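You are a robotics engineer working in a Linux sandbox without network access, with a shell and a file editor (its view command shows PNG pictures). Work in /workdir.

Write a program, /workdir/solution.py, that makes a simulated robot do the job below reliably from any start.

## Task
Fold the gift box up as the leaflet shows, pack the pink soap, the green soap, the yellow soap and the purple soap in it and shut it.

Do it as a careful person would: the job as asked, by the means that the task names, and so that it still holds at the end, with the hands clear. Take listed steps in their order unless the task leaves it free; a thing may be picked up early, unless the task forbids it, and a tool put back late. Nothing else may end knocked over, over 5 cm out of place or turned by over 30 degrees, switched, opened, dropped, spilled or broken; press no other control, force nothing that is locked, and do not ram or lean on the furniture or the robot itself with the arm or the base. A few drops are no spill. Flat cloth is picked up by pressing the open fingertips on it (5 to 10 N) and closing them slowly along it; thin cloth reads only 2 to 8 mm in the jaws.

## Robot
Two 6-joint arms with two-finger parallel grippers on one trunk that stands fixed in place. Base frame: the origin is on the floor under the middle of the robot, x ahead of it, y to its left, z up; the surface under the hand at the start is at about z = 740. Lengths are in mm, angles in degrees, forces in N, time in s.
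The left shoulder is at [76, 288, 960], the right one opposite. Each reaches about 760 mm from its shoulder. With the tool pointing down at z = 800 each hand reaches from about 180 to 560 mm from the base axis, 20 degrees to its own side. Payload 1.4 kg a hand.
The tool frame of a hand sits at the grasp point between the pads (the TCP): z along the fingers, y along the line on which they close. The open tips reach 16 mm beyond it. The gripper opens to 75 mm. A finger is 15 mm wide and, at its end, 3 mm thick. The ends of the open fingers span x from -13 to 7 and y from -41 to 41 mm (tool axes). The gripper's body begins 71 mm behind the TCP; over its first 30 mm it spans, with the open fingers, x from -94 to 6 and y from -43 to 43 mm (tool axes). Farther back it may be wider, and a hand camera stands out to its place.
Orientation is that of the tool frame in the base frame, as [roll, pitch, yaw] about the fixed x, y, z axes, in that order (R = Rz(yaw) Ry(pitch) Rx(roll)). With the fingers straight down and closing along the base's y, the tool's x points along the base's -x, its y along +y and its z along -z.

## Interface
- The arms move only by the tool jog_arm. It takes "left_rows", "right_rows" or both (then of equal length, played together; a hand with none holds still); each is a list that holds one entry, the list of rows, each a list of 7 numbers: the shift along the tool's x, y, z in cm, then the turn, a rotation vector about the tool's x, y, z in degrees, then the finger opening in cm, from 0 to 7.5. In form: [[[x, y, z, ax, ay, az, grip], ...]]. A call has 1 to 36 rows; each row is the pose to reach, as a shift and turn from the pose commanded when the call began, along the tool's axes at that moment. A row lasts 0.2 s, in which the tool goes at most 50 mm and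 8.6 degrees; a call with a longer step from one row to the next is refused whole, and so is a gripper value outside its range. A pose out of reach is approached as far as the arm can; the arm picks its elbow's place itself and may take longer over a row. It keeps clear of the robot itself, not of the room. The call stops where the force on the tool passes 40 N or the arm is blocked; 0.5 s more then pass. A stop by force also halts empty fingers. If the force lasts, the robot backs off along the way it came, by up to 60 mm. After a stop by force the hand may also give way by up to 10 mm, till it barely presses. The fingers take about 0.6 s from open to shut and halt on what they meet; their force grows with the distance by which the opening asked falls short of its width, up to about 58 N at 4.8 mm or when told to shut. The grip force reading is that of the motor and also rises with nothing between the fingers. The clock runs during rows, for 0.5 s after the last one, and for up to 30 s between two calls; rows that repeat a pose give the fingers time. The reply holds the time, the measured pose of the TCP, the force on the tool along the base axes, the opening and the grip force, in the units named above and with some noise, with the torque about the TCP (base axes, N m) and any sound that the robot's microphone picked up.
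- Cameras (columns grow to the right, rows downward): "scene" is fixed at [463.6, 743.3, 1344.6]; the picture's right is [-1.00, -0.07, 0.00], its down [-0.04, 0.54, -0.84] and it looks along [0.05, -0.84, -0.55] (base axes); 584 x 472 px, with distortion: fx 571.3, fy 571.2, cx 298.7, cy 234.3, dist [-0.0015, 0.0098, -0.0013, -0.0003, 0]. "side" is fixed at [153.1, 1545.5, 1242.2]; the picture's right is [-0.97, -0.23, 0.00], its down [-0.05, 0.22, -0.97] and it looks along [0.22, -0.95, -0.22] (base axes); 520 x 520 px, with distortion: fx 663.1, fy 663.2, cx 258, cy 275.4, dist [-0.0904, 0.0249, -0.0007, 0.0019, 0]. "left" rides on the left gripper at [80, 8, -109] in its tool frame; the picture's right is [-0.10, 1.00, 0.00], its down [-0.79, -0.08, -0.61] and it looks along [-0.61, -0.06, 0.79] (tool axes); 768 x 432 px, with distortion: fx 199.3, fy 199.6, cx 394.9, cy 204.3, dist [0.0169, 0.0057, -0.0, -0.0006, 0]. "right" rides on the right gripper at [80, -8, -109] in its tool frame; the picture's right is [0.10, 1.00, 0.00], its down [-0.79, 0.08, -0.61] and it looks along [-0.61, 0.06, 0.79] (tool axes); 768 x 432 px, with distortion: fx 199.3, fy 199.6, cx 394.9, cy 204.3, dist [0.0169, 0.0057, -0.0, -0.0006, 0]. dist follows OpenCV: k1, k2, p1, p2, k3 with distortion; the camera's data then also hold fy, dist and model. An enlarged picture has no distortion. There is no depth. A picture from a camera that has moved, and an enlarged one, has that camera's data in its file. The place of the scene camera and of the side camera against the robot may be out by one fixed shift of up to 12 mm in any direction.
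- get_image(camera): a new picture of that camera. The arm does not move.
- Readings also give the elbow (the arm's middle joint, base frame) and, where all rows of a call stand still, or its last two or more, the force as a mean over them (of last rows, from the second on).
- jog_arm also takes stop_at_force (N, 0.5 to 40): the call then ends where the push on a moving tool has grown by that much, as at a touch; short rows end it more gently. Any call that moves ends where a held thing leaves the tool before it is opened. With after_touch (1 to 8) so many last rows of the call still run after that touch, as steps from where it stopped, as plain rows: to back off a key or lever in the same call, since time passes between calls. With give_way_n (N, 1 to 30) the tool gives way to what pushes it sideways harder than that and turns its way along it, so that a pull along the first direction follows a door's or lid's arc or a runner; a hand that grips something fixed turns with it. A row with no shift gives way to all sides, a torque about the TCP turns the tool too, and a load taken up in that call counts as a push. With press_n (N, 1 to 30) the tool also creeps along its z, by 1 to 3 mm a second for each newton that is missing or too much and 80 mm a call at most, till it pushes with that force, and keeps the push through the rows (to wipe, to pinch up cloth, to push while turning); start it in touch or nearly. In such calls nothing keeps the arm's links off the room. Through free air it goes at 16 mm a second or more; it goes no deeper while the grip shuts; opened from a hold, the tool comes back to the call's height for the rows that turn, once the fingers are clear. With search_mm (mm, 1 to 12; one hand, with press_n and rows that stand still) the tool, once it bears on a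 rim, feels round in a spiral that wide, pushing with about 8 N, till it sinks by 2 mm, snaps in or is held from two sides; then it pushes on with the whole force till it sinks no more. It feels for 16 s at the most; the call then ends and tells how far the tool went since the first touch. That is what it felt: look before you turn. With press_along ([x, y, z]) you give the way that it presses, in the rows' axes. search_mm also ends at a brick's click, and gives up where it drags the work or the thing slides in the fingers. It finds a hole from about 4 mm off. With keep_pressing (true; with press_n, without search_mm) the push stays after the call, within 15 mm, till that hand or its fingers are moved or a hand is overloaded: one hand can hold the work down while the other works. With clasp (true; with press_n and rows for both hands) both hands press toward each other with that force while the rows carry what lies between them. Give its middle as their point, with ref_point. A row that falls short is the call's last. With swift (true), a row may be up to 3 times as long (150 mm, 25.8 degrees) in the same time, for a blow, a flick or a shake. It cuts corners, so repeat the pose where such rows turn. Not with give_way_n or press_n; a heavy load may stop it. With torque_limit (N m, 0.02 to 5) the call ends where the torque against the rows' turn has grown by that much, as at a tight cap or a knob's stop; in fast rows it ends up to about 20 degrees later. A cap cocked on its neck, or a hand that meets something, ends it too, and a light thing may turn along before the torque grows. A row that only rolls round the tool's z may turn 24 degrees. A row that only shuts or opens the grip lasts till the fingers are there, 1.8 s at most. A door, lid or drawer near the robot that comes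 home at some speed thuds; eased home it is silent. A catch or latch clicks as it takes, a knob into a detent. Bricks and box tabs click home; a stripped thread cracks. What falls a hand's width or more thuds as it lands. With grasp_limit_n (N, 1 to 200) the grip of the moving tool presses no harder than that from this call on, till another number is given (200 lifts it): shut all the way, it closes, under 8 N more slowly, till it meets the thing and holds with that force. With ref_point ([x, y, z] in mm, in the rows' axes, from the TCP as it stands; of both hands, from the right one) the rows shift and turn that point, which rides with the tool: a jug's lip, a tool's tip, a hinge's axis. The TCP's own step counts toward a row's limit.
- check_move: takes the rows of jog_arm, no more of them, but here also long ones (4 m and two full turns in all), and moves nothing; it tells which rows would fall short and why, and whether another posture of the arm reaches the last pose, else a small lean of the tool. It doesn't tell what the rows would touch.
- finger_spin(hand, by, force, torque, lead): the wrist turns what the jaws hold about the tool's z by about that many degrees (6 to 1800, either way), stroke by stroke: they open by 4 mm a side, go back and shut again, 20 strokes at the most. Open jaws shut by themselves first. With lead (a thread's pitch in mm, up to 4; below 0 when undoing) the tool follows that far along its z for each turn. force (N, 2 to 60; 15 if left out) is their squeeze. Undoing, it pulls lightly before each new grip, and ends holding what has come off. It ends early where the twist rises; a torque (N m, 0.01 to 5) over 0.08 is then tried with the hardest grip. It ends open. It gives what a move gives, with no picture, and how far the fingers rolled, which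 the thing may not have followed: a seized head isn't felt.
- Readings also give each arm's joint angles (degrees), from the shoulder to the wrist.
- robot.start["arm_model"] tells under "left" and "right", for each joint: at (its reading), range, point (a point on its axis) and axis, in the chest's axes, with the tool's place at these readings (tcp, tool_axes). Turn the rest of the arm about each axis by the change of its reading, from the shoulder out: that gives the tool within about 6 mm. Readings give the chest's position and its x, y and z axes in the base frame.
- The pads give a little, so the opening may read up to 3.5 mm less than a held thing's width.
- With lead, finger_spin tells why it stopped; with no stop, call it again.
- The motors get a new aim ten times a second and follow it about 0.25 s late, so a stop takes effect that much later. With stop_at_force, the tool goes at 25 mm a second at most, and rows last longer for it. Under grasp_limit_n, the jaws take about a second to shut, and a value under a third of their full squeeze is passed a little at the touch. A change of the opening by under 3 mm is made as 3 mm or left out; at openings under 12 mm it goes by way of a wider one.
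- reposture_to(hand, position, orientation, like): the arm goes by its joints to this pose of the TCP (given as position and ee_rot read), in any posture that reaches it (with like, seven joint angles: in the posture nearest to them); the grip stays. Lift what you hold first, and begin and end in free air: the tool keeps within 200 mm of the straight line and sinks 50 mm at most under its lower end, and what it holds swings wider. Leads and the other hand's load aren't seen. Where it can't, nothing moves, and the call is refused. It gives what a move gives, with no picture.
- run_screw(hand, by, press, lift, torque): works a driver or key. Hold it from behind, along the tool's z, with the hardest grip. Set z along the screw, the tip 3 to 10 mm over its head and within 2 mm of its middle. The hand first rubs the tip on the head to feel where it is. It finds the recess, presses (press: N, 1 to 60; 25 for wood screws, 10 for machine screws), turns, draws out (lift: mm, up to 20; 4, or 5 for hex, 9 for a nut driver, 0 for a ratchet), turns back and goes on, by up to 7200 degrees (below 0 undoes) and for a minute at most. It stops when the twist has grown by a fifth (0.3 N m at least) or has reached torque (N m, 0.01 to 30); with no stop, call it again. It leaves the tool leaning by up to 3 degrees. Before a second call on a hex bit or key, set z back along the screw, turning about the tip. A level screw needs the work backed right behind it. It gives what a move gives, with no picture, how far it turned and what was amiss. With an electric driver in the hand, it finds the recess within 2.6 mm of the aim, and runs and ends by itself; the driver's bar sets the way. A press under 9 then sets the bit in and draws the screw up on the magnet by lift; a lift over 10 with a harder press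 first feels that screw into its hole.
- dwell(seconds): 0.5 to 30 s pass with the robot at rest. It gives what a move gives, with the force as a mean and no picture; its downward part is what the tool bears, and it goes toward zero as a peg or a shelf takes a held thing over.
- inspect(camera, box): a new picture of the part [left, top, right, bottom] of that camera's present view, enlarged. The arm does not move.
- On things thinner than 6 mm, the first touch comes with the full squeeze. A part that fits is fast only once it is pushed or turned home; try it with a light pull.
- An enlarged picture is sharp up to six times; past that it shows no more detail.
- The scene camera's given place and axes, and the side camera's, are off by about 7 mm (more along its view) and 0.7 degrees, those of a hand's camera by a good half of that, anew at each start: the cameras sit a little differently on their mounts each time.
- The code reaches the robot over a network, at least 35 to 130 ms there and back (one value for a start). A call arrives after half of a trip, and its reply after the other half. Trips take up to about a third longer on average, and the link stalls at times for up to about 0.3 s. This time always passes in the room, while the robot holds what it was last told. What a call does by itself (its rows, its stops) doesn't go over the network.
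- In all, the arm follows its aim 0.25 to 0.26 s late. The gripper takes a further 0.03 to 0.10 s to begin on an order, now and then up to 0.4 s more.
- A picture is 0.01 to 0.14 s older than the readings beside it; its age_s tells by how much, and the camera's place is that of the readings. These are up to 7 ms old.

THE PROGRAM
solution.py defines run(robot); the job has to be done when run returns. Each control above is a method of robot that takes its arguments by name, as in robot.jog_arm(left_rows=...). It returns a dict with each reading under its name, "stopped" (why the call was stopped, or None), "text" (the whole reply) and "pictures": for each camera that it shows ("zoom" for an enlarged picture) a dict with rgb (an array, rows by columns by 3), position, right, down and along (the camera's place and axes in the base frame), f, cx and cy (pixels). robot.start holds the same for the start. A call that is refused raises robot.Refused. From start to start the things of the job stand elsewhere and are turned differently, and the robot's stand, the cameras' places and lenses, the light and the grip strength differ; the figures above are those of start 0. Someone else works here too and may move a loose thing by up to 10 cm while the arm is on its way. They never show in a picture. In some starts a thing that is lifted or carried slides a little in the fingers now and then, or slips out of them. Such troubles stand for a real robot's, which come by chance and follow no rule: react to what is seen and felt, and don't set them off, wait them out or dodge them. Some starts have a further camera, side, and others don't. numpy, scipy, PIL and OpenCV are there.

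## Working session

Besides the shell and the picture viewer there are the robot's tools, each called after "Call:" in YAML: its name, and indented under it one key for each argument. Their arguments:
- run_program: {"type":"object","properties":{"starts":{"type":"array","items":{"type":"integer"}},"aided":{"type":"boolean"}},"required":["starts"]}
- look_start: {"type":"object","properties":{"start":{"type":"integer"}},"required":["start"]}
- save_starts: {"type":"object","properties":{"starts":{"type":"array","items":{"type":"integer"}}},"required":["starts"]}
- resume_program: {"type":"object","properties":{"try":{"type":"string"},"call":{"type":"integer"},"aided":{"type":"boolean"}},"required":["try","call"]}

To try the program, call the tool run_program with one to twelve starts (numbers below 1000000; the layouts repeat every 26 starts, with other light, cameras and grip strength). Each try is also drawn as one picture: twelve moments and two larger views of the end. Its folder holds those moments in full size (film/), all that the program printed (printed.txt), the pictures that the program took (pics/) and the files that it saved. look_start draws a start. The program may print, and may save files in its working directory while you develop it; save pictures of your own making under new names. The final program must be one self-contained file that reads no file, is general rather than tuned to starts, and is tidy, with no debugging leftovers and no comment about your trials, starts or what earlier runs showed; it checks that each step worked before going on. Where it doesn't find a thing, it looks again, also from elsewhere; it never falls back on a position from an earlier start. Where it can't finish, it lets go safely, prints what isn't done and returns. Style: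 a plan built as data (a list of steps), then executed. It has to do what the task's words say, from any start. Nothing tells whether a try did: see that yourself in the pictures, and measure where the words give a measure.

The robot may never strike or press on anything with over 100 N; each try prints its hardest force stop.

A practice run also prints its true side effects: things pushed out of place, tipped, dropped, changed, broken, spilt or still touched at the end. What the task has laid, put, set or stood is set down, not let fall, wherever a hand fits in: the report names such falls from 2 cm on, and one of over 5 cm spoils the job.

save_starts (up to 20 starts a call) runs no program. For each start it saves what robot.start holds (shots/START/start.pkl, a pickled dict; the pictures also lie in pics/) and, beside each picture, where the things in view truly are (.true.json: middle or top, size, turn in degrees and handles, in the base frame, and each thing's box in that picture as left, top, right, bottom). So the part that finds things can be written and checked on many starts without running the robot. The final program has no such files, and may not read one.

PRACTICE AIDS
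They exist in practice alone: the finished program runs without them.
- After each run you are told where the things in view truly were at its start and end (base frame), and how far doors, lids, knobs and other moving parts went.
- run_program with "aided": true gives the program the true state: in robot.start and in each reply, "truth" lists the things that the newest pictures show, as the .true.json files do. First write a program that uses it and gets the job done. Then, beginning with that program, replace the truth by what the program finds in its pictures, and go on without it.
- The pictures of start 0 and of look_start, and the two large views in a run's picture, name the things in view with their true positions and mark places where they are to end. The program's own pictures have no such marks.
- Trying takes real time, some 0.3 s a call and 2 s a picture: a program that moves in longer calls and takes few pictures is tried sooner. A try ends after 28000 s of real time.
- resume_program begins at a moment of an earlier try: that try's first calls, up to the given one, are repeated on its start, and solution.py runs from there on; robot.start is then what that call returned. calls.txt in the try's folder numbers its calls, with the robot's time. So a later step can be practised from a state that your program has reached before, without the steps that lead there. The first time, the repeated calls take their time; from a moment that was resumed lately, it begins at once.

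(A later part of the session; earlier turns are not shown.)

```bash
cd /workdir && cat src/c_box.py src/d_vision.py src/e_table.py
```

```text
# ---------------------------------------------------------------- the box

CARD = 2.8
RIM = 51.0  # the height of the rolled front wall


def mirrored(outline):
    return [(-x, y) for x, y in outline[::-1]]


def symmetric(half):
    return half + mirrored(half)


SIDE = [(86.5, -59), (134.7, -59), (134.7, 59), (86.5, 59)]
FRONT_EAR = [(89.9, -59), (89.9, -118.7), (122.9, -118.7), (132.8, -98.7), (132.8, -59)]
BACK_EAR = [(132.8, 59), (132.8, 94.1), (122.9, 113.8), (89.9, 113.8), (89.9, 59)]
WING = [(82, 116.4), (89.5, 117.8), (97.9, 123), (106.2, 131.8), (114.2, 144.1),
        (122.2, 160.4), (122.2, 201), (82, 216.8)]
SLOT = [(29.3, -57.6), (29.3, -53.1), (66, -53.1), (66, -57.6)]

# name: (the panel it hangs on, a point of its crease, the crease's axis, its flat outline)
PANELS = {
    'base': (None, ZERO, X, symmetric([(86.5, -61.6), (86.5, 61.6)])),
    'front wall': ('base', -61.6 * Y, -X, symmetric([(88.1, -110.3), (88.1, -66), (86.6, -61.6)])),
    'wall top': ('front wall', -109.7 * Y, -X, symmetric([(83.7, -116.5), (84, -110.3)])),
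    'inner wall': ('wall top', -116.5 * Y, -X, symmetric([
        (31, -163.5), (32.8, -166.5), (63.6, -166.5), (65.3, -163.5), (81, -163.5),
        (83.7, -116.5)])),
    'back wall': ('base', 61.6 * Y, X, symmetric([(86.6, 61.6), (86.6, 110.6)])),
    'lid': ('back wall', 109.6 * Y, X, symmetric([(83, 110.6), (83, 223.6)])),
    'flap': ('lid', 222.6 * Y, X, symmetric([(77.3, 223.6), (65.7, 262.9)])),
    'right side': ('base', 86.5 * X, -Y, SIDE),
    'left side': ('base', -86.5 * X, Y, mirrored(SIDE)),
    'right front ear': ('right side', -58.3 * Y, -X, FRONT_EAR),
    'left front ear': ('left side', -58.3 * Y, -X, mirrored(FRONT_EAR)),
    'right back ear': ('right side', 58.1 * Y, X, BACK_EAR),
    'left back ear': ('left side', 58.1 * Y, X, mirrored(BACK_EAR)),
    'right wing': ('lid', 81.9 * X, -Y, WING),
    'left wing': ('lid', -81.9 * X, Y, mirrored(WING)),
}
NAMES = list(PANELS)
INDEX = {name: k for k, name in enumerate(NAMES)}
OUTLINES = [np.array([(x, y, 0) for x, y in panel[3]]) for panel in PANELS.values()]
CREASE_POINTS = np.array([panel[1] for panel in PANELS.values()])
CREASE_AXES = np.array([panel[2] for panel in PANELS.values()])


def ancestry():
    """Which creases (columns) move each panel (rows)."""
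    moved = np.zeros((len(NAMES), len(NAMES)), bool)
    for k, (parent, *_) in enumerate(PANELS.values()):
        if parent:
            moved[k] = moved[INDEX[parent]]
            moved[k, k] = True
    return moved


def blank_chart():
    """The panel at each quarter millimetre of the flat blank, or -1."""
    chart = np.full((2400, 1200), -1, np.int16)
    for k, outline in enumerate(OUTLINES):
        cv2.fillPoly(chart, [np.rint(outline[:, :2] * 4 + [600, 1200]).astype(np.int32)], k)
    return chart


MOVED_BY = ancestry()
CHART = blank_chart()


def panel_at(flat):
    column = np.clip(flat[..., 0] * 4 + 600.5, 0, 1199).astype(int)
    return CHART[np.clip(flat[..., 1] * 4 + 1200.5, 0, 2399).astype(int), column]


def edge_samples(spacing=4.0):
    """Points along all edges: their panel, flat place, outward direction and neighbour."""
    slots = [(0, np.array([(x, y, 0) for x, y in slot])) for slot in (SLOT, mirrored(SLOT))]
    samples = []
    for k, outline in [*enumerate(OUTLINES), *slots]:
        for start, end in zip(outline, np.roll(outline, -1, axis=0)):
            length = norm(end - start)
            along = (end - start) / length
            out = np.cross(along, UP)
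            count = int((length - 1) / spacing)
            for part in (np.arange(count) + 0.5) / max(count, 1):
                point = start + along * (1.5 + part * (length - 3))
                beyond = int(panel_at(point + out * 1.2))
                samples.append((k, point, out, -1 if beyond == k else beyond))
    return [np.array(column) for column in zip(*samples)]


EDGE_PANEL, EDGE_POINT, EDGE_OUT, EDGE_NEIGHBOUR = edge_samples()


def face_samples(spacing=14):
    """Points all over the blank and their panels."""
    flat = np.array([(x, y, 0.0) for x in range(-133, 134, spacing)
                     for y in range(-160, 262, spacing)])
    panel = panel_at(flat)
    return panel[panel >= 0], flat[panel >= 0]


FACE_PANEL, FACE_POINT = face_samples()


def folded(angles):
    """Axes and origin of each panel in the box frame; flat points lie in the card's middle."""
    axes, origins = [np.eye(3)], [UP * CARD / 2]
    for name in NAMES[1:]:
        parent, point, axis, _ = PANELS[name]
        turn = rot(axis * angles.get(name, 0.0))
        axes.append(axes[INDEX[parent]] @ turn)
        origins.append(origins[INDEX[parent]] + axes[INDEX[parent]] @ (point - turn @ point))
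    return np.array(axes), np.array(origins)


def panel_frame(angles, name):
    axes, origins = folded(angles)
    return axes[INDEX[name]], origins[INDEX[name]]


@dataclass(frozen=True, eq=False)
class Box:
    """Where the box lies (x, y, yaw) and how far each crease is folded."""
    pose: np.ndarray
    angles: dict

    def bent(self, angles):
        return Box(self.pose, {**self.angles, **angles})

    def panels(self):
        origin, turn = placement(self.pose)
        axes, origins = folded(self.angles)
        return turn @ axes, origins @ turn.T + origin

    def points(self):
        """Points along all edges and over all faces."""
        axes, origins = self.panels()
        panel, flat = np.r_[EDGE_PANEL[::3], FACE_PANEL], np.r_[EDGE_POINT[::3], FACE_POINT]
        return np.einsum('nij,nj->ni', axes[panel], flat) + origins[panel]

    def distance(self, other):
        """How far the card's farthest points lie from where they do at the other pose."""
        shift = self.pose - other.pose
        return norm(shift[:2]) + 3 * abs(wrapped(shift[2]))


# ---------------------------------------------------------------- seeing the box

EVERY_EDGE = np.ones(len(EDGE_PANEL), bool)
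CORNERS = np.vstack(OUTLINES)
CORNER_PANEL = np.repeat(np.arange(len(NAMES)), [len(outline) for outline in OUTLINES])
CORNER_STARTS = np.cumsum([len(outline) for outline in OUTLINES])[:-1]
COARSE, FINE = (30, 20, 12, 8, 5, 3, 2), (10, 7, 5, 3, 2)  # how far off edges are sought, in turn
SHRINK = 3  # silhouettes are compared in pictures this much smaller


def camera_pose(picture):
    u, _, v = np.linalg.svd(np.stack([picture[key] for key in ('right', 'down', 'along')], 1))
    return vec(*picture['position']), u @ v


def sample(image, pixels, outside=0):
    grid = np.asarray(pixels, np.float32)
    values = cv2.remap(image, grid.reshape(-1, 1, 2) if grid.ndim == 2 else grid, None,
                       cv2.INTER_LINEAR, borderValue=outside)
    return values.reshape(grid.shape[:-1] + image.shape[2:])


class Camera:
    """A pinhole camera at a place in the base frame."""

    def __init__(self, picture, eye, axes):
        self.eye, self.axes = eye, axes
        self.focal = picture['f']
        self.centre = vec(picture['cx'], picture['cy'])
        self.size = vec(*picture['rgb'].shape[1::-1])

    def depth(self, points):
        return (points - self.eye) @ self.axes[:, 2]

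    def pixels(self, points):
        local = (points - self.eye) @ self.axes
        flat = local[..., :2] / np.maximum(local[..., 2:], 10)
        return np.clip(flat * self.focal + self.centre, -9000, 9000)

    def covers(self, points):
        pixels = self.pixels(points)
        return (self.depth(points) > 20) & ((pixels > 2) & (pixels < self.size - 3)).all(-1)

    def sees(self, points, balls):
        """Which points lie in the picture and behind none of the balls."""
        rays, middles = points - self.eye, balls[:, :3] - self.eye
        along = rays / norm(rays)[:, None] @ middles.T
        behind = (along > 0) & (norm(middles) ** 2 - along ** 2 < (balls[:, 3] + 5) ** 2)
        behind &= (norm(middles) > 1.5 * balls[:, 3]) & (along < norm(rays)[:, None])
        return self.covers(points) & ~behind.any(1)

    def on_level(self, pixels, height):
        """Where the rays through some pixels meet a level plane."""
        rays = (pixels - self.centre) / self.focal @ self.axes[:, :2].T + self.axes[:, 2]
        return self.eye + rays * (height - self.eye[2]) / np.minimum(rays[..., 2:], -1e-3)


class View(Camera):
    """An enlarged picture with the robot masked out.

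    slack is by how many mm and degrees its camera may lie off the given place.
    """

    def __init__(self, picture, eye, axes, balls, slack):
        super().__init__(picture, eye, axes)
        self.slack = np.repeat(slack, 3)
        self.rgb = cv2.GaussianBlur(picture['rgb'].astype(np.float32), (0, 0), 0.7)
        self.clear = (picture['rgb'].max(2) > 0).astype(np.float32)
        self.mask_out(balls)
        red, green, blue = np.moveaxis(self.rgb, 2, 0)
        glare = np.clip((red - 232) / 16, 0, 1) * np.clip((blue - green + 6) / 5, 0, 1)
        red = red + glare * np.maximum(1.22 * green - red, 0)
        level = cv2.blur(cv2.dilate(red, np.ones((9, 9), np.uint8)), (5, 5)) + 25
        self.shades = np.dstack([np.maximum((red - green) / level, -0.06), red / level,
                                 cv2.erode(self.clear, np.ones((3, 3), np.uint8))])
        pink = (red - green - np.maximum(green - blue, 0)) / (red + 25)
        self.pink = cv2.resize(np.clip((pink - 0.06) / 0.06, -1, 1) * self.clear, None,
                               fx=1 / SHRINK, fy=1 / SHRINK, interpolation=cv2.INTER_AREA)

    def mask_out(self, balls):
        turn = np.radians(np.arange(0, 360, 30))[:, None]
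        for *middle, radius in balls:
            ray = middle - self.eye
            if norm(ray) > 1.5 * radius and self.depth(vec(*middle)) > -radius / 2:
                x, y, _ = tool_axes(ray, self.axes @ vec(0.8, 0.6, 0)).T
                rim = self.pixels(middle + (1.1 * radius + 3) * (np.cos(turn) * x + np.sin(turn) * y))
                cv2.fillConvexPoly(self.clear, cv2.convexHull(rim.astype(np.int32)), 0)

    def silhouette(self, panels):
        axes, origins = panels
        corners = np.einsum('nij,nj->ni', axes[CORNER_PANEL], CORNERS) + origins[CORNER_PANEL]
        pixels = np.rint(((self.pixels(corners) + 0.5) / SHRINK - 0.5) * 8).astype(np.int32)
        mask = np.zeros(self.pink.shape, np.uint8)
        for outline in np.split(pixels, CORNER_STARTS):
            cv2.fillPoly(mask, [outline], 1, shift=3)
        return mask

    def overlap(self, panels):
        """The pink less the other area within the box's outline, in units of 150 square mm."""
        pixel = SHRINK * (self.eye[2] - TABLE) / max(0.5, -self.axes[2, 2]) / self.focal
        return self.pink[self.silhouette(panels) > 0].sum() * pixel ** 2 / 150

    def hidden(self, panels, points, own):
        axes, origins = panels
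        eye = np.einsum('kji,kj->ki', axes, self.eye - origins)[:, None]
        rays = (points - self.eye) @ axes
        part = (np.sign(eye[..., 2]) * CARD / 2 - eye[..., 2]) / (rays[..., 2] + 1e-9)
        panel = np.arange(len(NAMES))[:, None]
        covers = panel_at(eye + rays * part[..., None]) == panel
        before = (part > 0) & (part < 1 - 2.5 / norm(points - self.eye))
        return (covers & before & (panel != own)).any(0)

    def edges(self, panels, chosen, reach, steps):
        """Look for the chosen edges of the box within `reach` mm of where they should be.

        For each edge point in sight this gives its index, its place, the direction across it,
        the pixels per mm there, and how far off and how clearly an edge shows.
        """
        axes, origins = panels
        height = ((self.eye - origins) * axes[:, :, 2]).sum(1)
        face = np.sign(height)
        crease = EDGE_NEIGHBOUR >= 0
        index = np.flatnonzero(chosen & (~crease | (face[EDGE_PANEL] < face[EDGE_NEIGHBOUR])))
        panel = EDGE_PANEL[index]
        flat = EDGE_POINT[index] + EDGE_OUT[index] * crease[index, None] * 0.8
        flat[:, 2] = face[panel] * CARD / 2
        points = np.einsum('nij,nj->ni', axes[panel], flat) + origins[panel]
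        out = np.einsum('nij,nj->ni', axes[panel], EDGE_OUT[index])
        across = np.cross(points - self.eye, np.cross(axes[panel, :, 2], out))
        across *= (np.sign((across * out).sum(1)) / norm(across))[:, None]
        pixels, normals = self.pixels(points), across @ self.axes[:, :2] / self.focal
        scale = 1 / (np.maximum(self.depth(points), 1) * norm(normals) + 1e-9)
        normals /= norm(normals)[:, None] + 1e-9
        keep = self.covers(points) & (abs(height[panel]) > 0.12 * norm(points - self.eye))
        if keep.any():
            keep[keep] = sample(self.clear, pixels[keep]) > 0.99
            keep[keep] = ~self.hidden(panels, points[keep], panel[keep])
        if reach > 7 and keep.any():
            beyond = pixels[keep, None] + (normals * scale[:, None])[keep, None] * [[6], [reach]]
            keep[keep] = ~sample(self.silhouette(panels), beyond / SHRINK).any(1)
        if not keep.any():
            return None
        pixels, normals, scale = pixels[keep, None], normals[keep, None], scale[keep]
        span = np.maximum(reach * scale, 1.5)[:, None]
        places = np.linspace(-1, 1, 2 * steps + 1)
        half = np.maximum(1.0, span / steps)
        inner, outer = (sample(self.shades, pixels + normals * (span * places + d)[..., None])
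                        for d in (-half, half))
        fall = inner - outer
        strength = np.maximum(fall[..., 0], 0.35 * abs(fall[..., 1]))
        strength *= (inner[..., 0] > 0.06) & (np.minimum(inner[..., 2], outer[..., 2]) > 0.99)
        best = (strength * (1 - 0.15 * places ** 2)).argmax(1)
        clarity = np.minimum(strength[np.arange(len(best)), best] / 0.11, 1)
        return index[keep], points[keep], across[keep], scale, places[best] * span[:, 0] / scale, clarity


def likeness(box, views, chosen=EVERY_EDGE):
    """How well the pictures bear a box out, by its outline and by the chosen edges."""
    panels, total = box.panels(), 0.0
    for view in views:
        total += view.overlap(panels)
        found = view.edges(panels, chosen, 1.6, 2) if chosen.any() else None
        if found:
            total += (found[-1] - 0.4).sum()
    return total


def support(box, views):
    """For each panel, how many of its edge points should be in sight and how many show."""
    due, shown = np.zeros((2, len(NAMES)))
    for view in views:
        found = view.edges(box.panels(), EVERY_EDGE, 1.6, 3)
        if found:
            np.add.at(due, EDGE_PANEL[found[0]], 1)
            np.add.at(shown, EDGE_PANEL[found[0]], found[-1] > 0.55)
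    return due, shown


def slid(box, views, step):
    """Slide and turn a box until its outline covers the most pink."""
    def value(pose):
        moved = Box(pose, box.angles)
        return likeness(moved, views, ~EVERY_EDGE) - 0.1 * moved.distance(box)

    moves = np.vstack([np.eye(3), -np.eye(3)]) * [1, 1, 0.4]
    pose, best = box.pose, value(box.pose)
    while step > 2:
        values = [value(pose + move * step) for move in moves]
        if max(values) > best:
            pose, best = pose + moves[np.argmax(values)] * step, max(values)
        else:
            step /= 2
    return Box(pose, box.angles)


def searched(angles, views):
    """The likeliest places of a box anywhere on the table."""
    boxes = [Box(vec(*pose), angles) for pose in itertools.product(
        range(260, 720, 65), range(-150, 450, 65), range(-180, 180, 30))]
    boxes.sort(key=lambda box: -likeness(box, views, ~EVERY_EDGE))
    boxes = [slid(box, views, 24) for box in boxes[:10]]
    return sorted(boxes, key=lambda box: -likeness(box, views, ~EVERY_EDGE))


def edges_of(names):
    """The edges that move with any of these creases."""
    return MOVED_BY[:, [INDEX[name] for name in names]].any(1)[EDGE_PANEL]


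def refined(box, views, reaches, pose_slack=30.0, chosen=EVERY_EDGE):
    """Fit the box, and each camera within its slack, to the edges in the pictures.

    Creases that have never been folded stay flat. The cameras are moved in place.
    Also gives the information matrix of the last camera.
    """
    count = 3 + len(NAMES)
    slack = np.concatenate([[pose_slack] * 3, [5 if box.angles[name] else 1e-6 for name in NAMES],
                            *(view.slack for view in views)])
    total = np.zeros(len(slack))
    for reach in reaches:
        axes, origins = panels = box.panels()
        hinge_axes = np.einsum('kij,kj->ki', axes, CREASE_AXES) * np.pi / 180
        hinges = np.einsum('kij,kj->ki', axes, CREASE_POINTS) + origins
        rows, misses, noises = [np.zeros((0, len(slack)))], [[]], [[]]
        for k, view in enumerate(views):
            found = view.edges(panels, chosen, reach, 14)
            if found:
                index, points, across, scale, miss, _ = (part[found[-1] > 0.5] for part in found)
                row = np.zeros((len(index), len(slack)))
                row[:, :2] = across[:, :2]
                row[:, 2] = np.cross(points - origins[0], across)[:, 2] * np.pi / 180
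                swing = np.cross(hinge_axes, points[:, None] - hinges)
                row[:, 3:count] = (swing * across[:, None]).sum(2) * MOVED_BY[EDGE_PANEL[index]]
                row[:, count + 6 * k:][:, :6] = -np.c_[
                    across, np.cross(points - view.eye, across) * np.pi / 180]
                rows.append(row)
                misses.append(miss)
                noises.append(np.hypot(0.4 / scale, 0.2 + reach / 8))
        rows, misses, noises = map(np.concatenate, (rows, misses, noises))
        change = np.zeros(len(slack))
        for width in (4, 2.5, 2):
            weights = 1 / (1 + ((misses - rows @ change) / noises / width) ** 2) ** 2 / noises ** 2 / 4
            information = rows.T @ (rows * weights[:, None])
            change = np.linalg.solve(information + np.diag(slack ** -2.0),
                                     rows.T @ (weights * misses) - total / slack ** 2)
        total += change
        box = Box(box.pose + change[:3], {name: box.angles[name] and box.angles[name] + turn
                                          for name, turn in zip(NAMES, change[3:])})
        for view, shift in zip(views, change[count:].reshape(-1, 6)):
            view.eye, view.axes = view.eye + shift[:3], rot(shift[3:]) @ view.axes
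    return box, information[-6:, -6:]


def any_angle(name):
    """All the folds that one crease may have."""
    return [{name: angle} for angle in np.arange(1, 131, 3.0)]


def swept(box, views, folds):
    """Try some folds in turn. Also tells by how much the best beats all unlike it."""
    names, angles = list(folds[0]), np.array([list(fold.values()) for fold in folds])
    values = np.array([likeness(box.bent(fold), views, edges_of(names)) for fold in folds])
    values -= np.minimum(abs(angles - [box.angles[name] for name in names]).max(1) / 12, 3)
    best = values.argmax()
    return box.bent(folds[best]), values[best] - values[abs(angles - angles[best]).max(1) > 14].max()


def tracked(box, views, loose):
    """Fit the box anew, with one out of each loose list of folds. Also tells if the fit is sure."""
    steady = ~edges_of([name for folds in loose for name in folds[0]])
    cameras = [(view.eye, view.axes) for view in views]
    for start, reaches in ((box, FINE), (slid(box, views, 24), COARSE)):
        for view, camera in zip(views, cameras):
            view.eye, view.axes = camera
        found, _ = refined(start, views, reaches, chosen=steady)
        leads = []
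        for folds in loose:
            found, lead = swept(found, views, folds)
            leads.append(lead)
        found, _ = refined(found, views, FINE[1:])
        due, shown = support(found, views)
        dev.fit = '%d %.2f %s' % (due.sum(), shown.sum() / max(1, due.sum()), np.round(leads).astype(int))  #D
        if shown.sum() > max(60, 0.55 * due.sum()):
            return found, min(leads, default=9) > 5
    return box, False


# ---------------------------------------------------------------- the table

CELL = 6.0
MAP_CORNER = vec(100, -560, TABLE)
MAP = MAP_CORNER + CELL * np.dstack([*np.mgrid[:150, :220], np.zeros((150, 220))])


def cell_of(points):
    """Indices of the map's cells, and of their layers if heights are given."""
    count = points.shape[-1]
    index = np.rint((points - MAP_CORNER[:count]) / CELL).astype(int)
    return tuple(np.moveaxis(np.clip(index, 0, [149, 219, 69][:count]), -1, 0))


class Table:
    """Where the mat is bare, where it ends and how high other things on it may stand."""

    def __init__(self, views, box):
        seen, green, bright = np.zeros((3, *MAP.shape[:2]))
        for view in views:
            pixels = view.pixels(MAP)
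            shown = view.covers(MAP) & (sample(view.clear, pixels) > 0.99)
            shown &= view.eye[2] - TABLE > 0.35 * norm(MAP - view.eye)
            red, middle, blue = np.moveaxis(sample(view.rgb, pixels), 2, 0)
            mat = shown & (middle > 1.2 * red + 2) & (middle > blue)
            if mat.any():
                seen += shown
                green += mat
                bright += shown & (red > 1.15 * np.median(middle[mat]))
        under = np.zeros(seen.shape, bool)
        under[cell_of(box.points()[:, :2])] = True
        under = ndimage.binary_dilation(under, iterations=3)
        bare = ndimage.binary_opening(green > 0.3 * seen)
        patches, _ = ndimage.label(bare | under)
        bare &= patches == np.median(patches[under])
        top = np.zeros(seen.shape, np.uint8)
        cv2.fillConvexPoly(top, cv2.convexHull(cv2.findNonZero(bare.astype(np.uint8))), 1)
        self.inland = CELL * (ndimage.distance_transform_edt(top)
                              - ndimage.distance_transform_edt(1 - top)) + 12
        before = (np.cumsum(top, axis=0) < 3) & top.any(0) & (MAP[..., 0] > TRUNK - 12)
        taken = ndimage.binary_opening(~(bare | under | before), border_value=1)
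        tall = ndimage.binary_closing(taken & (bright > 0.4 * seen), iterations=2)
        self.height = taken * (24 + 2 * CELL * ndimage.distance_transform_edt(tall))
        self.room = CELL * ndimage.distance_transform_edt(
            CELL * np.arange(70) >= self.height[..., None]).astype(np.float32)

    def footing(self, points):
        """How far some points lie within the table's edge."""
        return self.inland[cell_of(points[..., :2])]

    def clearance(self, points, radius=0):
        """How far some balls stay from everything on the table but the box."""
        return self.room[cell_of(points)] - radius
```

```bash
cd /workdir && cat src/f_work.py src/g_planner.py
```

```text
# ---------------------------------------------------------------- looking and getting about

FLAT = dict.fromkeys(NAMES, 0.0)
ROUGH, CALIBRATED = (12, 3.0), (1.5, 0.2)  # the slack of a hand's camera
PARKING = [vec(out, *reach, lean, roll) for out in (-60, -40, -22)  # joint angles
           for reach in ((10, 92, 68), (-14, 118, 66)) for lean in (90, 115)
           for roll in range(-90, 91, 45)]


class Sighting:
    """Where a hand's camera was seen to be against the blank, and what the joints read."""

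    def __init__(self, arm, view, pose, information):
        self.arm, self.joints = arm, arm.joints
        self.eye, self.axes, self.pose = view.eye, view.axes, pose
        spread = np.linalg.inv(information + np.eye(6) / 100) + np.diag([0.4] * 3 + [0.01] * 3)
        self.whiten = np.linalg.inv(np.linalg.cholesky(spread))

    def miss(self, pose):
        """By how many standard deviations the arm's model misses it if the blank lies so."""
        eye, axes = self.arm.true_camera(self.joints)
        (origin, turn), (seen_origin, seen_turn) = placement(pose), placement(self.pose)
        back = seen_turn @ turn.T
        return self.whiten @ np.r_[seen_origin + back @ (eye - origin) - self.eye,
                                   rotation_vector(back @ axes @ self.axes.T)]


class Workplace(Body):
    """The robot, with what it knows of the box and the table."""

    def __init__(self, robot):
        super().__init__(robot)
        pictures = robot.start['pictures']
        self.lenses = {name: {**picture, 'rgb': picture['rgb'][..., :0]}
                       for name, picture in pictures.items()}
        self.scene, self.scene_slack = camera_pose(pictures['scene']), (7, 0.7)
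        self.hand_slack = ROUGH
        self.box = self.table = None
        self.parked = set()
        self.tries, self.setbacks = Counter(), Counter()

    def camera(self, arm=None, aim=None):
        """The scene camera, or an arm's camera as it stands or would stand at an aim."""
        if not arm:
            return Camera(self.lenses['scene'], *self.scene)
        joints = arm.joints_at(aim)[0] if aim else arm.joints
        return Camera(self.lenses[arm.name], *arm.true_camera(joints))

    def view(self, arm=None, points=None):
        """A picture from an arm's or the scene camera, framing some points if it sees them."""
        camera = self.camera(arm)
        balls = np.vstack([each.balls(each.actual().but(gap=each.gap)) for each in self.arms])
        low, high = ZERO[:2], camera.size
        if points is not None:
            pixels = camera.pixels(points[camera.sees(points, balls)])
            if len(pixels) < 0.08 * len(points):
                return None
            margin = 15 + 0.12 * np.ptp(pixels, axis=0).max()
            low, high = np.maximum(pixels.min(0) - margin, 0), np.minimum(pixels.max(0) + margin, high)
        reply = self.robot.inspect(camera=arm.name if arm else 'scene',
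                                   box=[int(edge) for edge in (*low, *high)])
        picture = reply['pictures']['zoom']
        if arm:
            view = View(picture, *arm.true_camera(arm.joints_behind(picture)), balls, self.hand_slack)
        else:
            view = View(picture, *self.scene, balls, self.scene_slack)
        dev.view(self, view, arm, picture, balls)  #D
        return view

    def views(self, points=None):
        return [view for arm in (None, *self.arms) if (view := self.view(arm, points))]

    def clearance(self, arm, aim):
        """How far an arm at an aim stays from the other, its limits, the box and all around."""
        other, balls = self.other(arm), arm.balls(aim)
        gaps = [apart(balls, other.balls(other.aim)), 8 * (arm.spare(aim) + 2)]
        if self.table:
            gaps.append(self.table.clearance(balls[:, :3], balls[:, 3]).min())
            gaps.append(apart(balls, np.pad(self.box.points(), ((0, 0), (0, 1)))))
        return min(gaps)

    def travel(self, arm, goal):
        """Take a hand through free air to a goal, as clear of everything as its ends allow."""
        def clearance(way):
            halves = [start.toward(end, 0.5) for start, end in zip(way[:-2], way[1:-1])]
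            return min(self.clearance(arm, aim) for aim in way[:-1] + halves)

        options = []
        for height in (60, 85, 120, 160, 210, 260):
            way = arm.arc(goal, height)
            options.append((clearance(way), way))
            if options[-1][0] > 20:
                break
        room, way = max(options, key=lambda option: option[0])
        if room < min(0, self.clearance(arm, arm.aim), self.clearance(arm, goal)) - 6:
            raise Setback(f'the {arm.name} hand has no free way')
        self.parked.discard(arm.name)
        self.move({arm: way + [goal]}, step=40, turn=7.5)

    def park(self, *arms):
        """Put arms aside where they hide least from the scene camera and see most themselves."""
        points = self.box.points() if self.box else MAP[45:75:4, 90:150:4].reshape(-1, 3)

        def merit(arm, aim):
            balls = arm.balls(aim)
            return (2 * self.camera().sees(points, balls).mean()
                    + self.camera(arm, aim).sees(points, balls).mean()
                    + min(self.clearance(arm, aim), 40) / 10)

        def headroom(arm):
            other = self.other(arm)
            return apart(arm.balls(arm.aim.shifted(80 * UP)), other.balls(other.aim))

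        for arm in sorted(arms, key=headroom, reverse=True):
            if arm.name not in self.parked:
                self.travel(arm, max(map(arm.aim_at, PARKING), key=lambda aim: merit(arm, aim)))
                self.parked.add(arm.name)

    def withdraw(self):
        """Let go of whatever the hands touch and put the arms aside, as far as that goes."""
        for arm in self.arms:
            with suppress(Setback):
                if self.table and arm.name not in self.parked:
                    self.let_go(arm, min(75, arm.gap + 25))
        for arm in self.arms * 2:
            with suppress(Setback):
                self.park(arm)

    def viewpoints(self, arm, points, count, seed=0):
        """Unlike poses from which a hand's camera sees the points well, in a short round."""
        poses = []
        for values in np.random.default_rng(seed).uniform(
                [280, -250, 805, 0, 0, 0], [580, 450, 920, 360, 35, 360], (2000, 6)):
            aim = Aim(values[:3], leaning(*values[3:]), 75)
            if arm.spare(aim) > 8 and self.clearance(arm, aim) > 35:
                camera = self.camera(arm, aim)
                seen = camera.sees(points, arm.balls(aim)).mean()
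                poses.append((seen - norm(camera.eye - points.mean(0)) / 700, arm.joints_at(aim)[0]))
        poses = [joints for _, joints in sorted(poses, key=lambda pose: -pose[0])[:6 * count]]
        chosen = [arm.joints]
        for _ in range(min(count, len(poses))):
            distances = norm((np.array(poses)[:, None] - chosen) * [2, 1.5, 1.5, 1.5, 1.5, 0.5])
            chosen.append(poses.pop(distances.min(1).argmax()))
        here, aims = chosen.pop(0), []
        while chosen:
            here = chosen.pop(abs(np.array(chosen) - here).max(1).argmin())
            aims.append(arm.aim_at(here))
        return aims

    def look_from_elsewhere(self, points, seed):
        arm = min(self.arms, key=lambda arm: norm(arm.base - points.mean(0)))
        self.park(self.other(arm))
        for aim in self.viewpoints(arm, points, 1, seed):
            self.travel(arm, aim)

    def look(self, *loose, moving_on=True):
        """Bring the box's model up to date; loose lists the folds that it may now have.

        If the pictures leave doubt, the hands make room and look from other sides.
        """
        for attempt in range(5):
            views = self.views(self.box.points() if attempt < 2 else None)
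            box, sure = tracked(self.box, views, loose)
            if not sure and attempt > 1:
                box, sure = tracked(searched(self.box.angles, views)[0], views, loose)
            dev.looked(self, box, sure, views, loose)  #D
            if sure or not moving_on:
                self.box = box
                return sure
            if attempt == 0:
                self.park(*self.arms)
            else:
                self.look_from_elsewhere(self.box.points(), attempt)
        raise Stuck('the box cannot be made out')

    def survey(self):
        """Find the flat blank and chart the table around it."""
        views = self.views()
        box, _ = refined(searched(FLAT, views)[0], views, COARSE)
        due, shown = support(box, views)
        if shown.sum() < max(100, 0.5 * due.sum()):
            self.parked.clear()
            self.park(*self.arms)
            raise Setback('the blank is not in sight')
        self.box, self.table = box, Table(views, box)

    def sightings(self, arm, views):
        """Look at the blank from many sides; each view gives the camera's place against it."""
        found = []
        for aim in self.viewpoints(arm, self.box.points(), 12):
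            try:
                self.travel(arm, aim)
            except Setback:
                continue
            view = self.view(arm)
            box, information = refined(slid(self.box, [view], 24), [view], COARSE)
            due, shown = support(box, [view])
            if shown.sum() > max(80, 0.65 * due.sum()):
                found.append(Sighting(arm, view, box.pose, information))
                views.append(view)
        self.park(arm)
        if len(found) < 6:
            raise Setback(f'the {arm.name} camera saw the blank too seldom')
        return found

    def calibrate(self):
        """Find the errors of both arms and of the scene camera from pictures of the blank."""
        def misses(values):
            for arm, errors in zip(self.arms, values[3:].reshape(2, 4, 6)):
                arm.offset, arm.sag, arm.mount, arm.foot = USUAL_ERRORS + ERROR_SPREAD * errors
            pose = self.box.pose + values[:3]
            return np.r_[values[3:], np.ravel([sighting.miss(pose) for sighting in found])]

        self.survey()
        self.park(*self.arms)
        views = []
        found = self.sightings(self.arms[0], views) + self.sightings(self.arms[1], views)
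        values = least_squares(misses, np.zeros(51), loss='soft_l1', f_scale=2).x
        good = norm(misses(values)[48:].reshape(-1, 6)) < 6
        dev.log('calibrated', self.box.pose + values[:3] - dev.truth_pose(), len(found), np.sort(norm(misses(values)[48:].reshape(-1, 6)))[[len(found) // 2, -3, -2, -1]], 'worst', abs(values[3:]).max(), abs(values[3:]).argmax())  #D
        found = list(itertools.compress(found, good))
        values = least_squares(misses, values).x
        misses(values)
        for arm in self.arms:
            arm.aim = arm.actual()
        if np.count_nonzero(~good) > 2:
            raise Setback('the blank has moved meanwhile')
        self.box, self.hand_slack = Box(self.box.pose + values[:3], FLAT), CALIBRATED
        for view, sighting in zip(itertools.compress(views, good), found):
            view.eye, view.axes = sighting.arm.true_camera(sighting.joints)
        self.calibrate_scene()
        self.table = Table([*itertools.compress(views, good), *self.views()], self.box)

    def get_ready(self):
        for _ in range(3):
            with suppress(Setback):
                return self.calibrate()
        raise Stuck('the blank cannot be made out')

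    def calibrate_scene(self):
        view = self.view(None, self.box.points())
        if view:
            refined(self.box, [view], COARSE, pose_slack=0.01)
            due, shown = support(self.box, [view])
            dev.log('scene', view.eye - self.scene[0], due.sum(), shown.sum())  #D
            if shown.sum() > max(150, 0.6 * due.sum()):
                self.scene, self.scene_slack = (view.eye, view.axes), (1.0, 0.05)


# ---------------------------------------------------------------- choosing how and where

DOABLE, FAIR, GOOD = 3.0, 4.5, 8.0  # the rating that will do, and those the box is moved for
GRID = np.stack(np.mgrid[260:661:20, -140:421:20, -180:180:10], -1).astype(float)
NEW_GRIP = 300.0  # taking hold of the box counts as much as sliding it this far


@dataclass(frozen=True, eq=False)
class Way:
    """How a hand could do its part of a step.

    aims are its most telling poses in the box frame, the first of them in free air.
    From detail the step makes all the others.
    """
    cost: float
    aims: list
    detail: tuple


class Hand:
    """An arm that does its part of a step, with aims given in the box frame."""

    def __init__(self, work, arm, way):
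        self.work, self.arm, self.way = work, arm, way
        self.frame = placement(work.box.pose)

    def placed(self, aims):
        return [aim.placed(*self.frame) for aim in aims]

    def follow(self, *aims, **options):
        self.work.move({self.arm: self.placed(aims)}, **options)

    def follow_with(self, other, others_aims, *aims, **options):
        ways = {self.arm: self.placed(aims), other.arm: other.placed(others_aims)}
        self.work.move(ways, **options)

    def reaches(self, aim):
        return self.arm.spare(aim.placed(*self.frame)) > -2

    def tie(self, aim, turn=False):
        """Move the frame so that the hand is at this aim just where it has got to."""
        actual = self.arm.actual(aim.at)
        axes = actual.axes @ aim.axes.T if turn else self.frame[1]
        self.frame = actual.point - axes @ aim.point, axes
        self.arm.aim = actual if turn else actual.but(axes=self.arm.aim.axes)

    def press(self, aim):
        """Land gently on something and then take up the aim's force."""
        light = aim.but(force=aim.force * 3 / norm(aim.force), torque=ZERO)
        self.follow(aim.unloaded().shifted(-2 * light.force), aim.unloaded(), light, light, aim, step=15)

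    def grasp(self, aim):
        """Take a wall of the box between the fingers."""
        self.follow(aim.but(gap=self.arm.aim.gap))
        self.follow(*[aim] * 4, grasp_limit_n=45)

    def let_go(self, gap=30.0):
        self.work.let_go(self.arm, gap)


def rating(work, arm, way, poses):
    """How well a way suits an arm with the box at each of some poses."""
    values = np.full(len(poses), COMFORT)
    for aim in way.aims[::-1]:
        alive = np.flatnonzero(values > 0)
        if alive.size:
            origin, axes = placement(poses[alive])
            balls = placed_balls(aim)
            middles = origin[:, None] + balls[:, :3] @ np.swapaxes(axes, 1, 2)
            margins = [values[alive], arm.spare(aim.placed(origin, axes)),
                       work.table.clearance(middles, balls[:, 3]).min(1) / 2]
            if aim.force[2] < 0:
                margins.append(work.table.footing(middles[:, :2]).min(1) + 8)
            values[alive] = np.min(margins, axis=0)
    return values


def clear_ways(box, ways):
    """The ways on which the hand's body comes up to the box without touching it."""
    points = np.pad(Box(ZERO, box.angles).points() - UP * TABLE, ((0, 0), (0, 1)))
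    return [way for way in ways
            if all(apart(placed_balls(aim)[6:], points) > 0 for aim in way.aims[:2])]


def castings(work, step):
    """Each choice of arms for a step, as a list of (arm, the ways of its part)."""
    for parts in step.options(work):
        parts = [clear_ways(work.box, ways) for ways in parts]
        if all(parts):
            for arms in itertools.permutations(work.arms, len(parts)):
                yield list(zip(arms, parts))


def best_ways(work, step, pose, least):
    """The best list of (arm, way) for a step with the box at a pose, or None."""
    best, best_value = None, -np.inf
    for casting in castings(work, step):
        ranked = []
        for arm, ways in casting:
            rated = [(value - way.cost, arm, way) for way in ways
                     if (value := rating(work, arm, way, pose[None])[0]) >= least]
            ranked.append([(value, (arm, way), np.vstack([
                arm.balls(aim.placed(*placement(pose))) for aim in way.aims]))
                for value, arm, way in sorted(rated, key=lambda entry: -entry[0])[:16]])
        for entries in itertools.product(*ranked):
            values, choice, balls = zip(*entries)
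            if sum(values) + 10 <= best_value:
                continue
            room = min(apart(*balls) / 2, 20) if len(balls) == 2 else 20
            if room >= least and sum(values) + room / 2 > best_value:
                best, best_value = choice, sum(values) + room / 2
    return best


def suitability(work, step, poses, least):
    """At which poses of the box each hand of a step has a way that is rated so well."""
    suited = np.zeros(len(poses), bool)
    for casting in castings(work, step):
        alive = ~suited
        if len(casting) == 2:
            alive &= casting[0][0].side * cos_sin(poses[:, 2])[0] > 0.2
        for arm, ways in casting:
            wanting = alive.copy()
            for way in sorted(ways, key=lambda way: way.cost)[:40]:
                wanting[wanting] = rating(work, arm, way, poses[wanting]) < least
            alive &= ~wanting
        suited |= alive
    return suited


def tolls(work, poses, start):
    """What it costs to slide the box through each pose; infinite where it must not be."""
    points = Box(ZERO, work.box.angles).points()[::4] - UP * TABLE
    origins, axes = placement(poses)
    points = origins[:, None] + points @ np.swapaxes(axes, 1, 2)
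    room = work.table.clearance(points).min(1)
    footing = np.minimum(work.table.footing(origins), work.table.footing(points.mean(1)) + 10)
    overhang = (work.table.footing(points) < 0).mean(1)
    allowed = (room >= min(10, room[start])) & (footing >= min(45, footing[start]))
    return np.where(allowed, 1 + np.maximum(30 - room, 0) / 6 + 4 * overhang, np.inf)


def slides(toll, turning):
    """All slides between neighbouring poses of the grid: from, to and at what cost."""
    index = np.arange(toll.size).reshape(GRID.shape[:3])
    padded = np.pad(index, ((1, 1), (1, 1), (0, 0)), mode='edge')
    edges = []
    for step in itertools.product((-1, 0, 1), (-1, 0, 1), (-1, 0, 1) if turning else (0,)):
        target = np.roll(padded, step, (0, 1, 2))[1:-1, 1:-1].ravel()
        cost = (toll + toll[target]) / 2 * (norm(vec(20, 20, 22) * step) + 1)
        edges.append(np.c_[index.ravel(), target, cost][np.isfinite(cost)])
    return np.unique(np.vstack(edges), axis=0).T


def first_leg(work, steps, mover, least):
    """Find the best place for some steps, and the first hold on the way there.

    Gives the arm, its way and the poses through which it is to slide the box, or None.
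    """
    poses = GRID.reshape(-1, 3)
    start = norm(poses - vec(*work.box.pose[:2], wrapped(work.box.pose[2]))).argmin()
    poses = poses + work.box.pose - poses[start]
    toll = tolls(work, poses, start)
    allowed = np.flatnonzero(np.isfinite(toll))
    sources, targets, costs = slides(toll, mover.turning)
    holds = [(arm, way) for (arm, ways), in castings(work, mover) for way in ways]
    edges = []
    for layer, (arm, way) in enumerate(holds, 1):
        rated = np.zeros(len(poses))
        rated[allowed] = rating(work, arm, way, poses[allowed])
        held = np.flatnonzero((rated > least) | (rated > DOABLE) & (norm(poses - poses[start]) < 40))
        inside = np.isin(sources, held) & np.isin(targets, held)
        shift = layer * len(poses)
        price = NEW_GRIP / 2 + 8 * (way.cost + COMFORT - rated[held])
        edges += [np.c_[sources + shift, targets + shift, costs][inside], np.c_[held, held + shift, price]]
    sources, targets, costs = np.vstack(edges).T
    size = (len(holds) + 1) * len(poses)
    graph = sparse.csr_matrix((costs, (sources.astype(int), targets.astype(int))), (size, size))
    costs, before = dijkstra(graph, False, start, True)
    goals = np.flatnonzero(np.isfinite(costs[:len(poses)]) & (costs[:len(poses)] > 0))
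    count = np.zeros(len(poses))
    count[goals] = sum(suitability(work, step, poses[goals], least).astype(int) for step in steps)
    around = ndimage.uniform_filter(count.reshape(GRID.shape[:3]), 3, mode=('nearest', 'nearest', 'wrap'))
    goals = np.flatnonzero(count)
    values = costs[goals] + 100 * toll[goals] - NEW_GRIP * around.ravel()[goals]
    refused = []
    for goal in goals[values.argsort()]:
        if len(refused) > 25 or any(norm(poses[goal] - pose) < 35 for pose in refused):
            continue
        if any(best_ways(work, step, poses[goal], least) for step in steps):
            path = [goal]
            while path[0] != start:
                path.insert(0, before[path[0]])
            leg = np.array(list(itertools.takewhile(lambda node: node >= len(poses), path[1:])))
            dev.log('  route to', poses[goal], 'holds', sum(node < len(poses) for node in path) - 1, 'suits', count[goal], 'of', len(goals), 'refused', len(refused))  #D
            return *holds[leg[0] // len(poses) - 1], poses[leg % len(poses)]
        refused.append(poses[goal])
    return None
```

```bash
cd /workdir && sed -n 1,330p src/h_folding.py
```

```text
# ---------------------------------------------------------------- the steps of the folding

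# Points on the outside of two closed fingers, from their end; the first four are its corners.
NIB = np.array([(x, side * (2.5 + 0.18 * back), -back) for back in range(0, 48, 3)
                for side in (-1, 1) for x in (-6 - 0.85 * back, 6)])
TILTS = list(itertools.product((90, 270), range(-30, 31, 10)))  # (closing, tilt) for leaning()


def sign_of(name):
    return 1 if name.startswith('right') else -1


def contact(angles, name, place, axes):
    """With closed fingers ending by a place on a panel, the point of them that touches it."""
    nib = NIB @ axes.T @ panel_frame(angles, name)[0]
    on_panel = panel_at(nib + vec(*place, 0)) == INDEX[name]
    on_panel[:4] = True
    return nib[on_panel][nib[on_panel, 2].argmax()]


def touching(angles, name, place, axes, push=0.0, off=0.0):
    """Closed fingers that push on the outside of a panel, or keep so far off it."""
    turn, origin = panel_frame(angles, name)
    depth = CARD / 2 + off + contact(angles, name, place, axes)[2]
    return Aim(origin + turn @ vec(*place, -depth), axes, force=push * turn[:, 2])


def standing(point, axes, push=0.0):
    """Closed fingers that press down on a level spot."""
    return Aim(point - UP * (NIB[:4] @ axes[2]).min(), axes, force=-UP * push)


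def above(aim, height):
    return aim.unloaded().shifted(UP * height)


def side_grip(side, along, tilt, flip, angle=88.0):
    """Fingers shut on a side that stands at an angle."""
    axes, origin = panel_frame({side: angle}, side)
    c, s = cos_sin(tilt)
    fingers = axes @ vec(-sign_of(side) * c, s, 0)
    point = origin + axes @ vec(112 * sign_of(side), along, 0)
    return Aim(point, tool_axes(fingers, axes[:, 2])).flipped(flip)


def side_ways(box, side, along=0, tilts=(0, -15, 15, -30, 30), more=lambda grip: []):
    ways = []
    for tilt, flip in itertools.product(tilts, (False, True)):
        detail = side, along, tilt, flip
        grip = side_grip(*detail, box.angles[side]).but(gap=35)
        aims = [grip.drawn_back(45), grip, *more(side_grip(*detail))]
        ways.append(Way(0.1 * abs(tilt - tilts[0]), aims, detail))
    return ways


def take_side(work, hand):
    """Grip a side and stand it upright."""
    hand.grasp(side_grip(*hand.way.detail, work.box.angles[hand.way.detail[0]]))
    grip = side_grip(*hand.way.detail)
    hand.follow(grip)
    if hand.arm.gap > 7:
        raise Setback('the side is not between the fingers')
    return grip


class Step:
    """A step of the plan.

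    done() tells whether it still needs doing. options() lists how it could be done, each
    as the ways of one hand, or of a hand before and a hand behind the box. act() does it
    with the hands at the first aims of their ways, and leaves them clear of the box.
    loose has lists of the folds that the box may have afterwards, whether it works or not.
    """
    loose = ()
    most_tries = 5

    def prepare(self, work):
        """Find out what options() needs to know."""


@dataclass(frozen=True, eq=False)
class Slide(Step):
    """Slide the box through some poses, by a side if one stands and else by pressing on it."""
    turning: bool
    poses: np.ndarray = None

    def options(self, work):
        if self.turning:
            return [([way for side in ('left side', 'right side') if work.box.angles[side] > 55
                      for way in side_ways(work.box, side)],)]
        tips = [standing(vec(0, along, CARD), leaning(toward, 15, closing), 8)
                for along in (25,) for toward in range(0, 360, 90) for closing in range(0, 360, 90)]
        return [([Way(0, [above(tip, 30), tip], (tip,)) for tip in tips],)]

    def act(self, work, hand):
        shifts = np.unwrap(self.poses - self.poses[0], period=360, axis=0)
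        shifts[1:-1] = (shifts[:-2] + shifts[1:-1] + shifts[2:]) / 3
        poses = work.box.pose + shifts
        if self.turning:
            grip = take_side(work, hand)
            way = [grip.placed(*placement(pose)) for pose in poses]
        else:
            tip, = hand.way.detail
            hand.press(tip)
            way = []
            for pose, heading in zip(poses, np.gradient(poses, axis=0)):
                aim = tip.placed(*placement(pose))
                way.append(aim.but(force=aim.force + 4.4 * heading / norm(heading)))
        work.move({hand.arm: way})
        work.box = Box(poses[-1], work.box.angles)
        hand.let_go(30 if self.turning else 0)


@dataclass(frozen=True)
class Pinch(Step):
    """Crease a panel that hangs on one which lies on the table.

    One fingertip pins the lying panel while the other pushes the edge in and up. Card
    springs back, so this takes several strokes; the last folds it as far as `over`.
    """
    name: str
    along: float
    length: float
    squeeze: float
    over: float
    rest: float
    most_tries = 10

    def __str__(self):
        return f'fold the {self.name} up'

    @property
    def loose(self):
        return [any_angle(self.name)]

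    def done(self, work):
        return work.box.angles[self.name] >= self.rest

    def aim(self, flip, inset, lean, gap, press=0.0, outer=0.0, told=None, inward=0.0):
        """The inner tip on the card, inset from the crease, and the outer raised by the lean."""
        _, crease, axis, _ = PANELS[self.name]
        out = np.cross(UP, axis)
        c, s = cos_sin(lean)
        return Aim(crease + Y * self.along - out * inset + UP * CARD,
                   tool_axes(out * s - UP * c, out * c + UP * s), told or gap, TIP - Y * gap / 2,
                   -UP * (press + outer) - out * inward,
                   np.cross(out * gap, -UP * outer) / 1000).flipped(flip)

    def stance(self, angle):
        """How far out and how high the panel's edge is, and where the inner tip goes."""
        c, s = cos_sin(angle)
        out = max(self.length * c, 0) + CARD / 2 * s
        return out, self.length * s, min(69 - out, self.length + 16)

    def forces(self, effort=1.0):
        """Squeeze, press on the inner tip and push toward it."""
        squeeze = self.squeeze * effort
        return squeeze, 10 + 1.08 * squeeze, 0.36 * squeeze

    def folding(self, flip, inset, angle):
        """The outer tip on the face of the panel, which is folded over to an angle."""
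        _, press, inward = self.forces()
        c, s = cos_sin(angle)
        radius = min(28, 0.45 * inset + 3)
        x, z = inset + radius * c + CARD / 2 * s, radius * s - CARD / 2 * (1 + c)
        gap = np.hypot(x, z)
        return self.aim(flip, inset, np.degrees(np.arctan2(z, x)), gap, 0.8 * press,
                        told=gap - 2, inward=inward / 2)

    def options(self, work):
        _, height, inset = self.stance(work.box.angles[self.name])
        _, press, inward = self.forces()
        ways = []
        for flip in (False, True):
            aims = [self.aim(flip, inset, lean, 75, press, inward=inward) for lean in (-2, 22)]
            last = self.folding(flip, max(inset, self.stance(55)[2]), 125)
            ways.append(Way(0, [above(aims[0], height + 15), *aims, last], (flip,)))
        return [(ways,)]

    def act(self, work, hand):
        def aim(*values, **more):
            return self.aim(*hand.way.detail, inset, *values, **more)

        def spanning(lean):
            c, s = cos_sin(lean)
            gap = inset * c + np.sqrt(max(0, self.length ** 2 - (height + inset * s + CARD / 2) ** 2))
            return aim(lean, gap, press, told=gap - 15, inward=inward)

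        before = work.box.angles[self.name]
        out, height, inset = self.stance(before)
        squeeze, press, inward = self.forces((1, 1.15, 0.9, 1.3)[work.setbacks[self] % 4])
        hand.press(aim(-2, 75, 9, 9))
        dev.note('down', hand)  #D
        hand.tie(aim(-2, 75), turn=True)
        if before < 40:
            hand.follow(aim(-2, 75, press, 3), *[aim(-2, 72, press, 3, 60, inward)] * 3,
                        grasp_limit_n=squeeze + 2)
            dev.note('squeezed', hand, (self.name,))  #D
            gap = min(75, hand.arm.gap + 1.5)
            inset = gap - out
            hand.tie(aim(-2, gap))
            hand.follow(*map(spanning, np.linspace(0, 22, 12)), grasp_limit_n=squeeze)
            if before > 14:
                gap = (inset + 4) / cos_sin(22)[0]
                hand.follow(aim(22, gap, press, told=gap - 2, inward=inward), step=4)
        else:
            upright = aim(8, inset + 8, 0.8 * press, told=inset + 6, inward=inward / 2)
            over = [self.folding(*hand.way.detail, inset, angle)
                    for angle in np.linspace(min(115, self.over), self.over, 5)]
            hand.follow(upright, *over, grasp_limit_n=16, step=6)
        work.wait(3)
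        dev.note('held', hand, (self.name,))  #D
        hand.tie(aim(21, hand.arm.gap))
        hand.follow(aim(21, 75, 0.6 * press), grasp_limit_n=200, step=4)
        hand.tie(aim(21, 75))
        hand.follow(aim(21, 75), above(aim(10, 75), 65), step=25)


@dataclass(frozen=True)
class Ear(Step):
    """Sweep an ear in with closed fingers while the other hand pins the far end of the blank.

    That bends the side out, so the fingers then push it upright again.
    """
    name: str

    def __str__(self):
        return f'fold the {self.name} in'

    @property
    def side(self):
        return PANELS[self.name][0]

    @property
    def loose(self):
        return [any_angle(self.name)]

    @property
    def end(self):
        return -1 if 'front' in self.name else 1

    def done(self, work):
        return min(work.box.angles[self.name], work.box.angles[self.side] + 3) >= 75

    def spot(self, box, angle):
        """The folds at which the ear is met at an angle, and the place on it to push."""
        side = np.interp(angle, [0, 10, 90, 150], [box.angles[self.side], 84, 82, 76])
        place = (sign_of(self.name) * np.interp(angle, [30, 120], [104, 114]),
                 self.end * np.interp(angle, [0, 70], [110 - 2 * self.end, 100]))
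        return {self.name: angle, self.side: side}, self.name, place

    def sweep(self, box, axes, count):
        begin = box.angles[self.name]
        aims = [touching(*self.spot(box, angle), axes) for angle in np.linspace(begin, 152, count)]
        near = touching(*self.spot(box, begin), axes, off=10)
        return [above(near, 50), near, *aims]

    def nudge(self, axes):
        upright = touching({self.side: 94}, self.side, (124 * sign_of(self.name), 25 * self.end), axes, 3)
        near = upright.unloaded().shifted(vec(42 * sign_of(self.name), 0, -5))
        return [above(near, 30), near, upright]

    def leverage(self, box, axes, angle):
        """How much a push tips the side over for what it folds the ear."""
        angles, name, place = self.spot(box, angle)
        angles[self.side] = 87 if angle < 90 else angles[self.side]
        x, y = abs(contact(angles, name, place, axes)[:2] + place)
        return (x - 86.5) / (y - 58)

    def options(self, work):
        box, sweeps = work.box, []
        for toward, lean, closing in itertools.product(range(0, 360, 45), (12, 24), range(0, 360, 45)):
            axes = leaning(toward, lean, closing)
            early, later, last = (self.leverage(box, axes, angle) for angle in (5, 25, 152))
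            sweeps.append((25 * max(early, later) + 8 * last + 0.1 * lean, axes))
        least = min(cost for cost, _ in sweeps)
        sweeps = [Way(cost - least, self.sweep(box, axes, 3) + self.nudge(axes)[1:], (axes,))
                  for cost, axes in sweeps if cost < least + 9]
        pins = []
        for off, lean, closing in itertools.product((-40, 0, 40), (10, 25), range(0, 360, 45)):
            pin = standing(vec(0, -128 * self.end, CARD), leaning(off - 90 * self.end, lean, closing), 20)
            pins.append(Way(0.03 * abs(off), [above(pin, 30), pin], (pin,)))
        return [(sweeps, pins)[::-self.end]]

    def act(self, work, *hands):
        sweeper, holder = hands[::-self.end]
        (axes,), (pin,) = sweeper.way.detail, holder.way.detail
        holder.press(pin)
        aims = self.sweep(work.box, axes, 14)
        if work.box.angles[self.name] < 75:
            sweeper.follow(*aims[:2], step=15)
            sweeper.follow(*aims[2:4], step=5)
            sweeper.follow(*aims[4:])
            work.wait(3)
            dev.note('swept', sweeper, (self.name, self.side))  #D
            back = [touching(*self.spot(work.box, angle), axes) for angle in np.linspace(152, 80, 8)]
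            sweeper.follow(*back, above(back[-1], 50))
        over, near, upright = self.nudge(axes)
        sweeper.follow(over, near)
        sweeper.follow(upright, upright, step=6)
        dev.note('nudged', sweeper, (self.name, self.side))  #D
        sweeper.follow(near, over)
        holder.let_go(0)
        work.box = work.box.bent({self.name: 82.0, self.side: 79.0})


def roll_folds(wall, curl):
    top = min(max(curl / 2, curl - 11), 90)
    return {'front wall': wall, 'wall top': top, 'inner wall': curl - top}


def curl_of(box):
    return box.angles['wall top'] + box.angles['inner wall']


def raising(x, closing, tilt, wall, off=0.0):
    """Closed fingers that push the front wall up to an angle by the far end of its card."""
    axes = leaning(-90, np.interp(wall, [20, 60], [40, 30]), closing, tilt)
    push = 0 if off else np.interp(wall, [70, 80, 91], [2.5, 3, 5.5])
    return touching(roll_folds(wall, 4 if off else 22), 'inner wall', (x, -146), axes, push, off)


def front_options(box, aims_of, lift):
    """The ways of a hand at the front wall and of one that holds the box by a side."""
    options = []
    for side in ('left side', 'right side'):
        ways = []
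        for x, (closing, tilt) in itertools.product((15, 45), TILTS):
```

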